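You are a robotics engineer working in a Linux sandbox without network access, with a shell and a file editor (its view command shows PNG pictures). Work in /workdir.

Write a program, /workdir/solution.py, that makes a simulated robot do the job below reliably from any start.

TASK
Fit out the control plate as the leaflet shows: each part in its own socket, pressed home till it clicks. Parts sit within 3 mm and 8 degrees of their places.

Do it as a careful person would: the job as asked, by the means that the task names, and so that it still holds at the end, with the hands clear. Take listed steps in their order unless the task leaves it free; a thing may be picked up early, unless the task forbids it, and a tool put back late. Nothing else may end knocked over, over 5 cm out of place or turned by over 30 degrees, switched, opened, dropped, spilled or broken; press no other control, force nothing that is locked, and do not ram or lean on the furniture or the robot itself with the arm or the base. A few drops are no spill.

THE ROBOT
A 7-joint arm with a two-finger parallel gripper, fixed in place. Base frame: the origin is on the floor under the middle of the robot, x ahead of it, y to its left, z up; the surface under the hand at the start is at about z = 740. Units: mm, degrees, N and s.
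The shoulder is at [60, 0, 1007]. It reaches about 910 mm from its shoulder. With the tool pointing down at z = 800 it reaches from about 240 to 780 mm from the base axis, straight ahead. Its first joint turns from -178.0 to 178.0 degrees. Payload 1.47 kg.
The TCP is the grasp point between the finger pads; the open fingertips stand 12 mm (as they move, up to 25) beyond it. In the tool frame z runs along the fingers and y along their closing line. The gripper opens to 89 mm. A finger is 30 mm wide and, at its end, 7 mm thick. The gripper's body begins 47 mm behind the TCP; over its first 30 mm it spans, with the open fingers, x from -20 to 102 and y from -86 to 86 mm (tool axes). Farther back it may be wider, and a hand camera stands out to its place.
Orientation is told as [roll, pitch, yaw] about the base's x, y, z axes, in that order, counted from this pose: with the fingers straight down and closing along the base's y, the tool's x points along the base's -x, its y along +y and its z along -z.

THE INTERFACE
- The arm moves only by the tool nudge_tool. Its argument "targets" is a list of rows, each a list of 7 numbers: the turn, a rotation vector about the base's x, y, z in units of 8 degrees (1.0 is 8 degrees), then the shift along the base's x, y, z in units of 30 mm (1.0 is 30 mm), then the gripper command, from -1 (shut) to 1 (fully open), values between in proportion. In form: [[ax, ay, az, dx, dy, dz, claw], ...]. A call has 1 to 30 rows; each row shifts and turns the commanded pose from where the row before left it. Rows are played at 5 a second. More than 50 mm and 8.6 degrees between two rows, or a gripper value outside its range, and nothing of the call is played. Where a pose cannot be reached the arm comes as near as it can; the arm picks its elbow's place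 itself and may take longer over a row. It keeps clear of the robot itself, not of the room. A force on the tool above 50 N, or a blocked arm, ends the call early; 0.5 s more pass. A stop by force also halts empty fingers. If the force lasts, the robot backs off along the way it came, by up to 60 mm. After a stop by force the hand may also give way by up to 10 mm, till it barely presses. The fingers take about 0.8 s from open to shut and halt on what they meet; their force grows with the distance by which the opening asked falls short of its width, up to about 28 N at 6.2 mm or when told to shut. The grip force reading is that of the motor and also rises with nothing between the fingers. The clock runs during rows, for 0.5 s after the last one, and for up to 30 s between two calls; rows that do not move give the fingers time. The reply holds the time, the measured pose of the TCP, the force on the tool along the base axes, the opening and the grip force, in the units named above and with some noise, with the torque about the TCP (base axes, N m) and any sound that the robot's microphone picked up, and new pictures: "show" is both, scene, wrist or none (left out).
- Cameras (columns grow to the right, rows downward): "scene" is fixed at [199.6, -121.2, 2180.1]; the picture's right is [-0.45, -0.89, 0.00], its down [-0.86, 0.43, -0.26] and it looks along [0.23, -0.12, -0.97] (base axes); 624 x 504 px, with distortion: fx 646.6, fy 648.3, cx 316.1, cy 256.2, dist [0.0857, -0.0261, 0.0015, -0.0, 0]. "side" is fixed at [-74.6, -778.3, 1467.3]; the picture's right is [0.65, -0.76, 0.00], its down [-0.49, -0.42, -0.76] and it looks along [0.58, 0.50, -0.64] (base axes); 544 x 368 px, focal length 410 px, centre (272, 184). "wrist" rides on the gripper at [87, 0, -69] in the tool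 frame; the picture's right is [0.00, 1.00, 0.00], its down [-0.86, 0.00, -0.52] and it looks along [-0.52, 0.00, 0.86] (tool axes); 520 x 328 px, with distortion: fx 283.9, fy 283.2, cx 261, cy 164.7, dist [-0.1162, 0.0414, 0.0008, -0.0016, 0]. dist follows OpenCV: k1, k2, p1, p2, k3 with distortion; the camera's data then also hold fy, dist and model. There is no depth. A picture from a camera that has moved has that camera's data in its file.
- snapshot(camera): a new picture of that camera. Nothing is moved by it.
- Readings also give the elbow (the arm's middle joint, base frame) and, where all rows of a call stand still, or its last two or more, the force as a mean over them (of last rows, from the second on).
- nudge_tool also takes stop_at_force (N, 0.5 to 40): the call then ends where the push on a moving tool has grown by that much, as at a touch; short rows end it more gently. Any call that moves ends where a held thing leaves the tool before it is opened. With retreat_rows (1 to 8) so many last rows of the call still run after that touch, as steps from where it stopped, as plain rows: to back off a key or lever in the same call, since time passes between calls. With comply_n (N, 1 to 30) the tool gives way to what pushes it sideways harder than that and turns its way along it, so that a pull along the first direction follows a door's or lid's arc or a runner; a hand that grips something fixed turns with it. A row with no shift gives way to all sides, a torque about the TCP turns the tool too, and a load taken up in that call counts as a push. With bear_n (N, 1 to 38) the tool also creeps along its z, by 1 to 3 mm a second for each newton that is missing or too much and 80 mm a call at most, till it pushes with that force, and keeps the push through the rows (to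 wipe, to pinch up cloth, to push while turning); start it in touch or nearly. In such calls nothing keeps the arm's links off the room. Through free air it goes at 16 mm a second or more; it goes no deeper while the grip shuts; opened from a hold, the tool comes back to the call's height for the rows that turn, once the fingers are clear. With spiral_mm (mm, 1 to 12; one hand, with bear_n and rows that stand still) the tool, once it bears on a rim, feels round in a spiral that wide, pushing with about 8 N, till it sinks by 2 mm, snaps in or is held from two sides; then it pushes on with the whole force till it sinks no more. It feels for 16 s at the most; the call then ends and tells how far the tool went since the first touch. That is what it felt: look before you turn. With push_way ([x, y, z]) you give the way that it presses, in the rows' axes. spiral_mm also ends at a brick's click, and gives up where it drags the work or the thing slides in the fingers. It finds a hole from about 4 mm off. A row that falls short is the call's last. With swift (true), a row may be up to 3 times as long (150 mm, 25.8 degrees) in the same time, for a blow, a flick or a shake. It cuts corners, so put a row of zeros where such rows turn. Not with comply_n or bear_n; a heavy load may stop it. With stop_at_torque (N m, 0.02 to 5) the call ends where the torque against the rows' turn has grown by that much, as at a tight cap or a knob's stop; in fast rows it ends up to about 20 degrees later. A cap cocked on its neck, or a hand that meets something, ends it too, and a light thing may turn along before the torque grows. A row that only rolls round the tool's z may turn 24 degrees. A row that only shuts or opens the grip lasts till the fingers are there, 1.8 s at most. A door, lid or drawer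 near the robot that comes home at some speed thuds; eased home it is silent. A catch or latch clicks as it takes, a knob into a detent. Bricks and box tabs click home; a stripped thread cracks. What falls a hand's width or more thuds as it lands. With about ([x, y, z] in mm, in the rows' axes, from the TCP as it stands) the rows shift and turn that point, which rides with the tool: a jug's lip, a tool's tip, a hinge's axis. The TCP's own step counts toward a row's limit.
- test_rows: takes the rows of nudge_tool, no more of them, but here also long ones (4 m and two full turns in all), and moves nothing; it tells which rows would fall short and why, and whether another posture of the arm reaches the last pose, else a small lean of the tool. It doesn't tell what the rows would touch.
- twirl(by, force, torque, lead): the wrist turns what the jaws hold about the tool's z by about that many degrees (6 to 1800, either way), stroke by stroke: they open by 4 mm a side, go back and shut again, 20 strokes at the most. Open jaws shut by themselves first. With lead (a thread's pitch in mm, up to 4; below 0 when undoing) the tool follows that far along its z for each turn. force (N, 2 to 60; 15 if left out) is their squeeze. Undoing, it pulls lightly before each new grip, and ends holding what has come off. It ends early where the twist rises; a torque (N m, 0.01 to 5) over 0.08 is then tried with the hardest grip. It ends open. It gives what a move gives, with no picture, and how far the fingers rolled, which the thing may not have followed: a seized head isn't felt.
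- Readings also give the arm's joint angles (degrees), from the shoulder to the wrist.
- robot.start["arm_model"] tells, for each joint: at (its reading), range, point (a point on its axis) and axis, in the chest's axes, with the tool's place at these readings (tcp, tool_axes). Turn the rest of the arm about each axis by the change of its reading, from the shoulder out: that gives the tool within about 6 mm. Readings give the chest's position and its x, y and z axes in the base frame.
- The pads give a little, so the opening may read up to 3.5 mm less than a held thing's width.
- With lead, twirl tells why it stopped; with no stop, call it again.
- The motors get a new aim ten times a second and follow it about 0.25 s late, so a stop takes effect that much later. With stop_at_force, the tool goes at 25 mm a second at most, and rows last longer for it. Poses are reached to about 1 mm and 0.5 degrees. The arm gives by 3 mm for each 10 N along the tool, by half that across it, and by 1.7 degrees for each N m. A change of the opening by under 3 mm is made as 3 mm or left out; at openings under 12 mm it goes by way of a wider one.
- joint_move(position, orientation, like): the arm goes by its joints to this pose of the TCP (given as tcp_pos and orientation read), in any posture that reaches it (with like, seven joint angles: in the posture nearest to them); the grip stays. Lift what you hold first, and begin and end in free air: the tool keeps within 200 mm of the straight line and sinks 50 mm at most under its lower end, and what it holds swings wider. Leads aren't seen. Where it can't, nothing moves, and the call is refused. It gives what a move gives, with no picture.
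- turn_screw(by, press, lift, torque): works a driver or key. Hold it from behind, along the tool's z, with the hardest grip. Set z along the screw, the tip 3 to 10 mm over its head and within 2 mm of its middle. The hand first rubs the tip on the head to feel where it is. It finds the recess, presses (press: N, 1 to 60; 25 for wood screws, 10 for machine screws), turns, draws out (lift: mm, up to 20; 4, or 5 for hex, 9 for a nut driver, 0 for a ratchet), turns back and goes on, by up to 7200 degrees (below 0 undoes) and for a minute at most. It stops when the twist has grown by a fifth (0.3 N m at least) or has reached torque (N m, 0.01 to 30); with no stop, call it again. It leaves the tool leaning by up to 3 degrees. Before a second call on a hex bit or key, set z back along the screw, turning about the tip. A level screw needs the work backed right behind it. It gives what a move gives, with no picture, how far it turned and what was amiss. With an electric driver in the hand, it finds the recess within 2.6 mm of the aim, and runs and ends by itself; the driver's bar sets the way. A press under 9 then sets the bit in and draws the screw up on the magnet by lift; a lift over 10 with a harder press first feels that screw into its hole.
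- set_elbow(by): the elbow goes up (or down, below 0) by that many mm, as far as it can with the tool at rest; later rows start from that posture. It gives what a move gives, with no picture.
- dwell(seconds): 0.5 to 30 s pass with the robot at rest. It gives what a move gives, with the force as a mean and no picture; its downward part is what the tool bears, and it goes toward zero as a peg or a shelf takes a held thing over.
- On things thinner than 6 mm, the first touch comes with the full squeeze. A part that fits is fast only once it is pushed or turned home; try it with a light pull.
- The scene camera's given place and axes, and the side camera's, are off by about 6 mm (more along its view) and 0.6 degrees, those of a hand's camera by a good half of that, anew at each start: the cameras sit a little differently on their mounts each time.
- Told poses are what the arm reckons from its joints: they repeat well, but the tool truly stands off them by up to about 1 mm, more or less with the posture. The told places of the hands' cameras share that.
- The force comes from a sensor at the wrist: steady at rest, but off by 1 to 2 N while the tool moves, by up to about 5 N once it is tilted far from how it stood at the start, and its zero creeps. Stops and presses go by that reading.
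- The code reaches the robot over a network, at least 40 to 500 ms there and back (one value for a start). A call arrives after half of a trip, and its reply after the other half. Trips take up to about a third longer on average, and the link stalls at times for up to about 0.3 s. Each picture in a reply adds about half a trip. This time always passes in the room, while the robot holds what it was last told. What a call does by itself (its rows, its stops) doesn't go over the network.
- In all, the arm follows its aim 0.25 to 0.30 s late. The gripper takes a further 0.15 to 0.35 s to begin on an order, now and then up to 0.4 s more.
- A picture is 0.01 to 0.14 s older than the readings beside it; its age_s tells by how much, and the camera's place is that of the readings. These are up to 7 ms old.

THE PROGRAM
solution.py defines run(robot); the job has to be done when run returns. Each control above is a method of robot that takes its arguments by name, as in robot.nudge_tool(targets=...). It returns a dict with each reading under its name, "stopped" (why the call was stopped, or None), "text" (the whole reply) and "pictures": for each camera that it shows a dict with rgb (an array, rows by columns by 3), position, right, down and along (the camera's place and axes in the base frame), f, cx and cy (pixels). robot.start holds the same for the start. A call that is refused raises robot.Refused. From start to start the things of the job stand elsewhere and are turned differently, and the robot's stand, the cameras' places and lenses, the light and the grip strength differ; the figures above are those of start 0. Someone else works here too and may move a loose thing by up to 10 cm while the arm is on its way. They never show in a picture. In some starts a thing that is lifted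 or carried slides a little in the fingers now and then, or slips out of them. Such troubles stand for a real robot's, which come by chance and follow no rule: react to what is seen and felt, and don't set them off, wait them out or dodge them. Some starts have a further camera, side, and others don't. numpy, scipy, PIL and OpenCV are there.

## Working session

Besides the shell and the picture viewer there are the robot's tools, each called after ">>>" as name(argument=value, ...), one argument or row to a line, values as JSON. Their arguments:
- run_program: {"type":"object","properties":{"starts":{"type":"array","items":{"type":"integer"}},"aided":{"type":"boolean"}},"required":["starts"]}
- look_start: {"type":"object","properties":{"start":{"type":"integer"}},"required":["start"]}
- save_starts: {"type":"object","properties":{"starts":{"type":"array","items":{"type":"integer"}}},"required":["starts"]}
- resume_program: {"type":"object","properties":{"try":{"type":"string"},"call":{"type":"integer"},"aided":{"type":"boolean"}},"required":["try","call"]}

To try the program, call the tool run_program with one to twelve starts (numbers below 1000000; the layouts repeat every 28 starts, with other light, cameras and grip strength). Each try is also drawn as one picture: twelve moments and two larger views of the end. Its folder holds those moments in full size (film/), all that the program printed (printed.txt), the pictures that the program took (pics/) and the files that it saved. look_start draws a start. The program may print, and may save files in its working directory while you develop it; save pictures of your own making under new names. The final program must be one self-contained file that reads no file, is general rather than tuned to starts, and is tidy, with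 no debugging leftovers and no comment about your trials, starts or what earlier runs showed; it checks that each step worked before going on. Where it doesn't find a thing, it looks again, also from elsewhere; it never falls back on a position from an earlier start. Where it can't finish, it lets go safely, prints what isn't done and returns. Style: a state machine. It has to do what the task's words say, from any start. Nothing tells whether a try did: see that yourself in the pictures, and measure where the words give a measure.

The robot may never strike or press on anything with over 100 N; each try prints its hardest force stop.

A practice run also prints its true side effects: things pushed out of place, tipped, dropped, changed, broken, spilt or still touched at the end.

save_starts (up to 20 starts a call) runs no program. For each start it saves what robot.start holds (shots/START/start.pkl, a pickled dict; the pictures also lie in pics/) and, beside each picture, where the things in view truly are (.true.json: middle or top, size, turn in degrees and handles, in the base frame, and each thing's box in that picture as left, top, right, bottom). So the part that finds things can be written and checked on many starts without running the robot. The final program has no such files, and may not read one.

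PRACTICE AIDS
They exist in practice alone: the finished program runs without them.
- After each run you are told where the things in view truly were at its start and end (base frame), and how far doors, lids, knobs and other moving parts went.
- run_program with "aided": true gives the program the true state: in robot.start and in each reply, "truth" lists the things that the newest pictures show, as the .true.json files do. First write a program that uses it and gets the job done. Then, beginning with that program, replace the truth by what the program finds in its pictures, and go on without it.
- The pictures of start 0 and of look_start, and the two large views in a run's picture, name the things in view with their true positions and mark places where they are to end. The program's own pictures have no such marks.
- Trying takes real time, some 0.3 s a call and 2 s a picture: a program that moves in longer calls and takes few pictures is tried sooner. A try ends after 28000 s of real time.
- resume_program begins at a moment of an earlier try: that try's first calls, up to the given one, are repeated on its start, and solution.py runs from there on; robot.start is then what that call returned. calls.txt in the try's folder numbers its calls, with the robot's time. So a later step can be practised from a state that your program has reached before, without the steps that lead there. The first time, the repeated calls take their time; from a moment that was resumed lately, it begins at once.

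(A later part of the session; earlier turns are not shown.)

View /workdir/runs/028_start222/film.png

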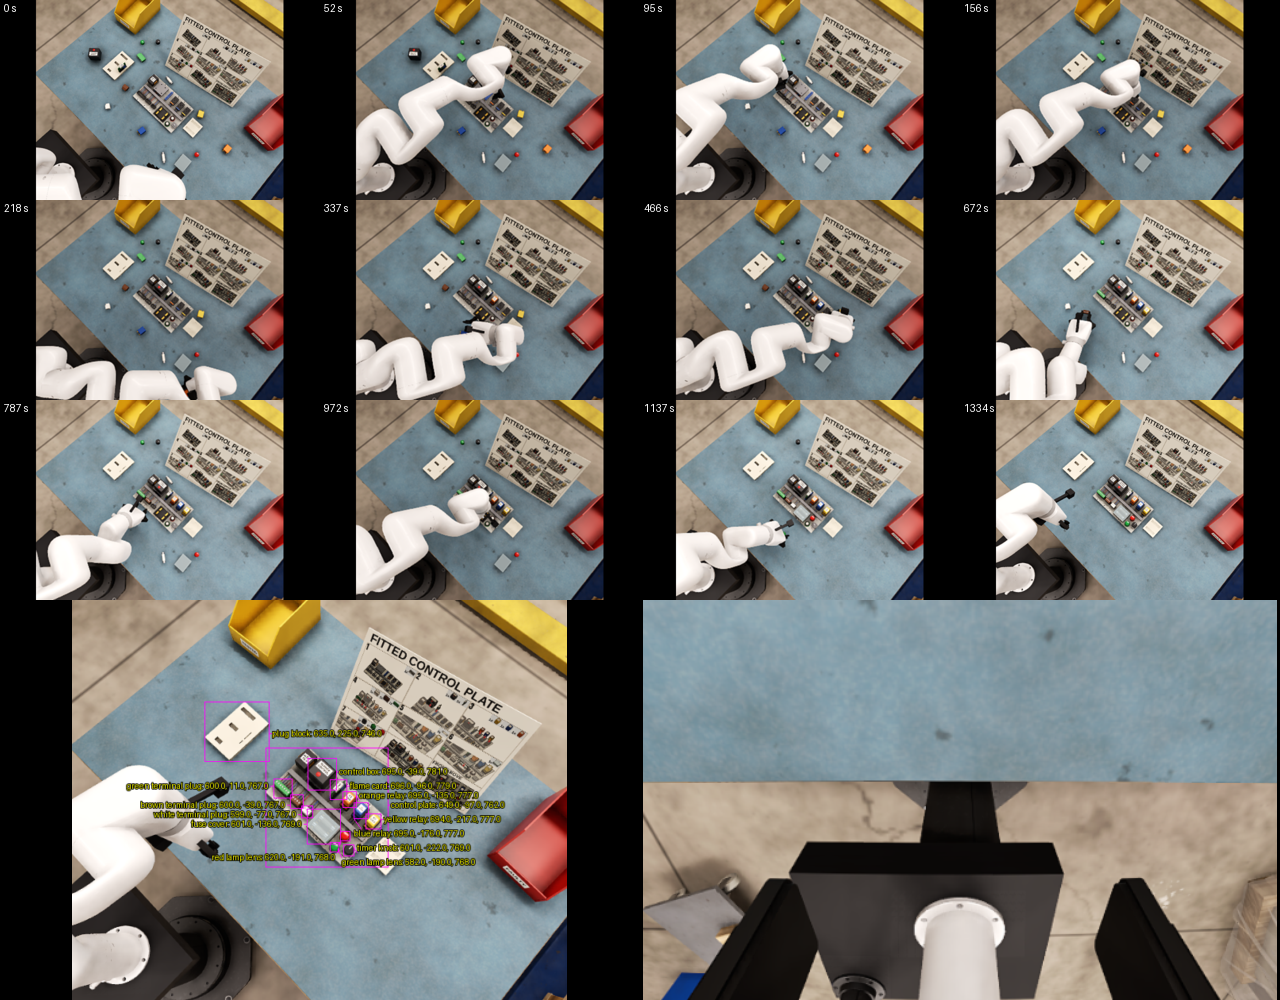

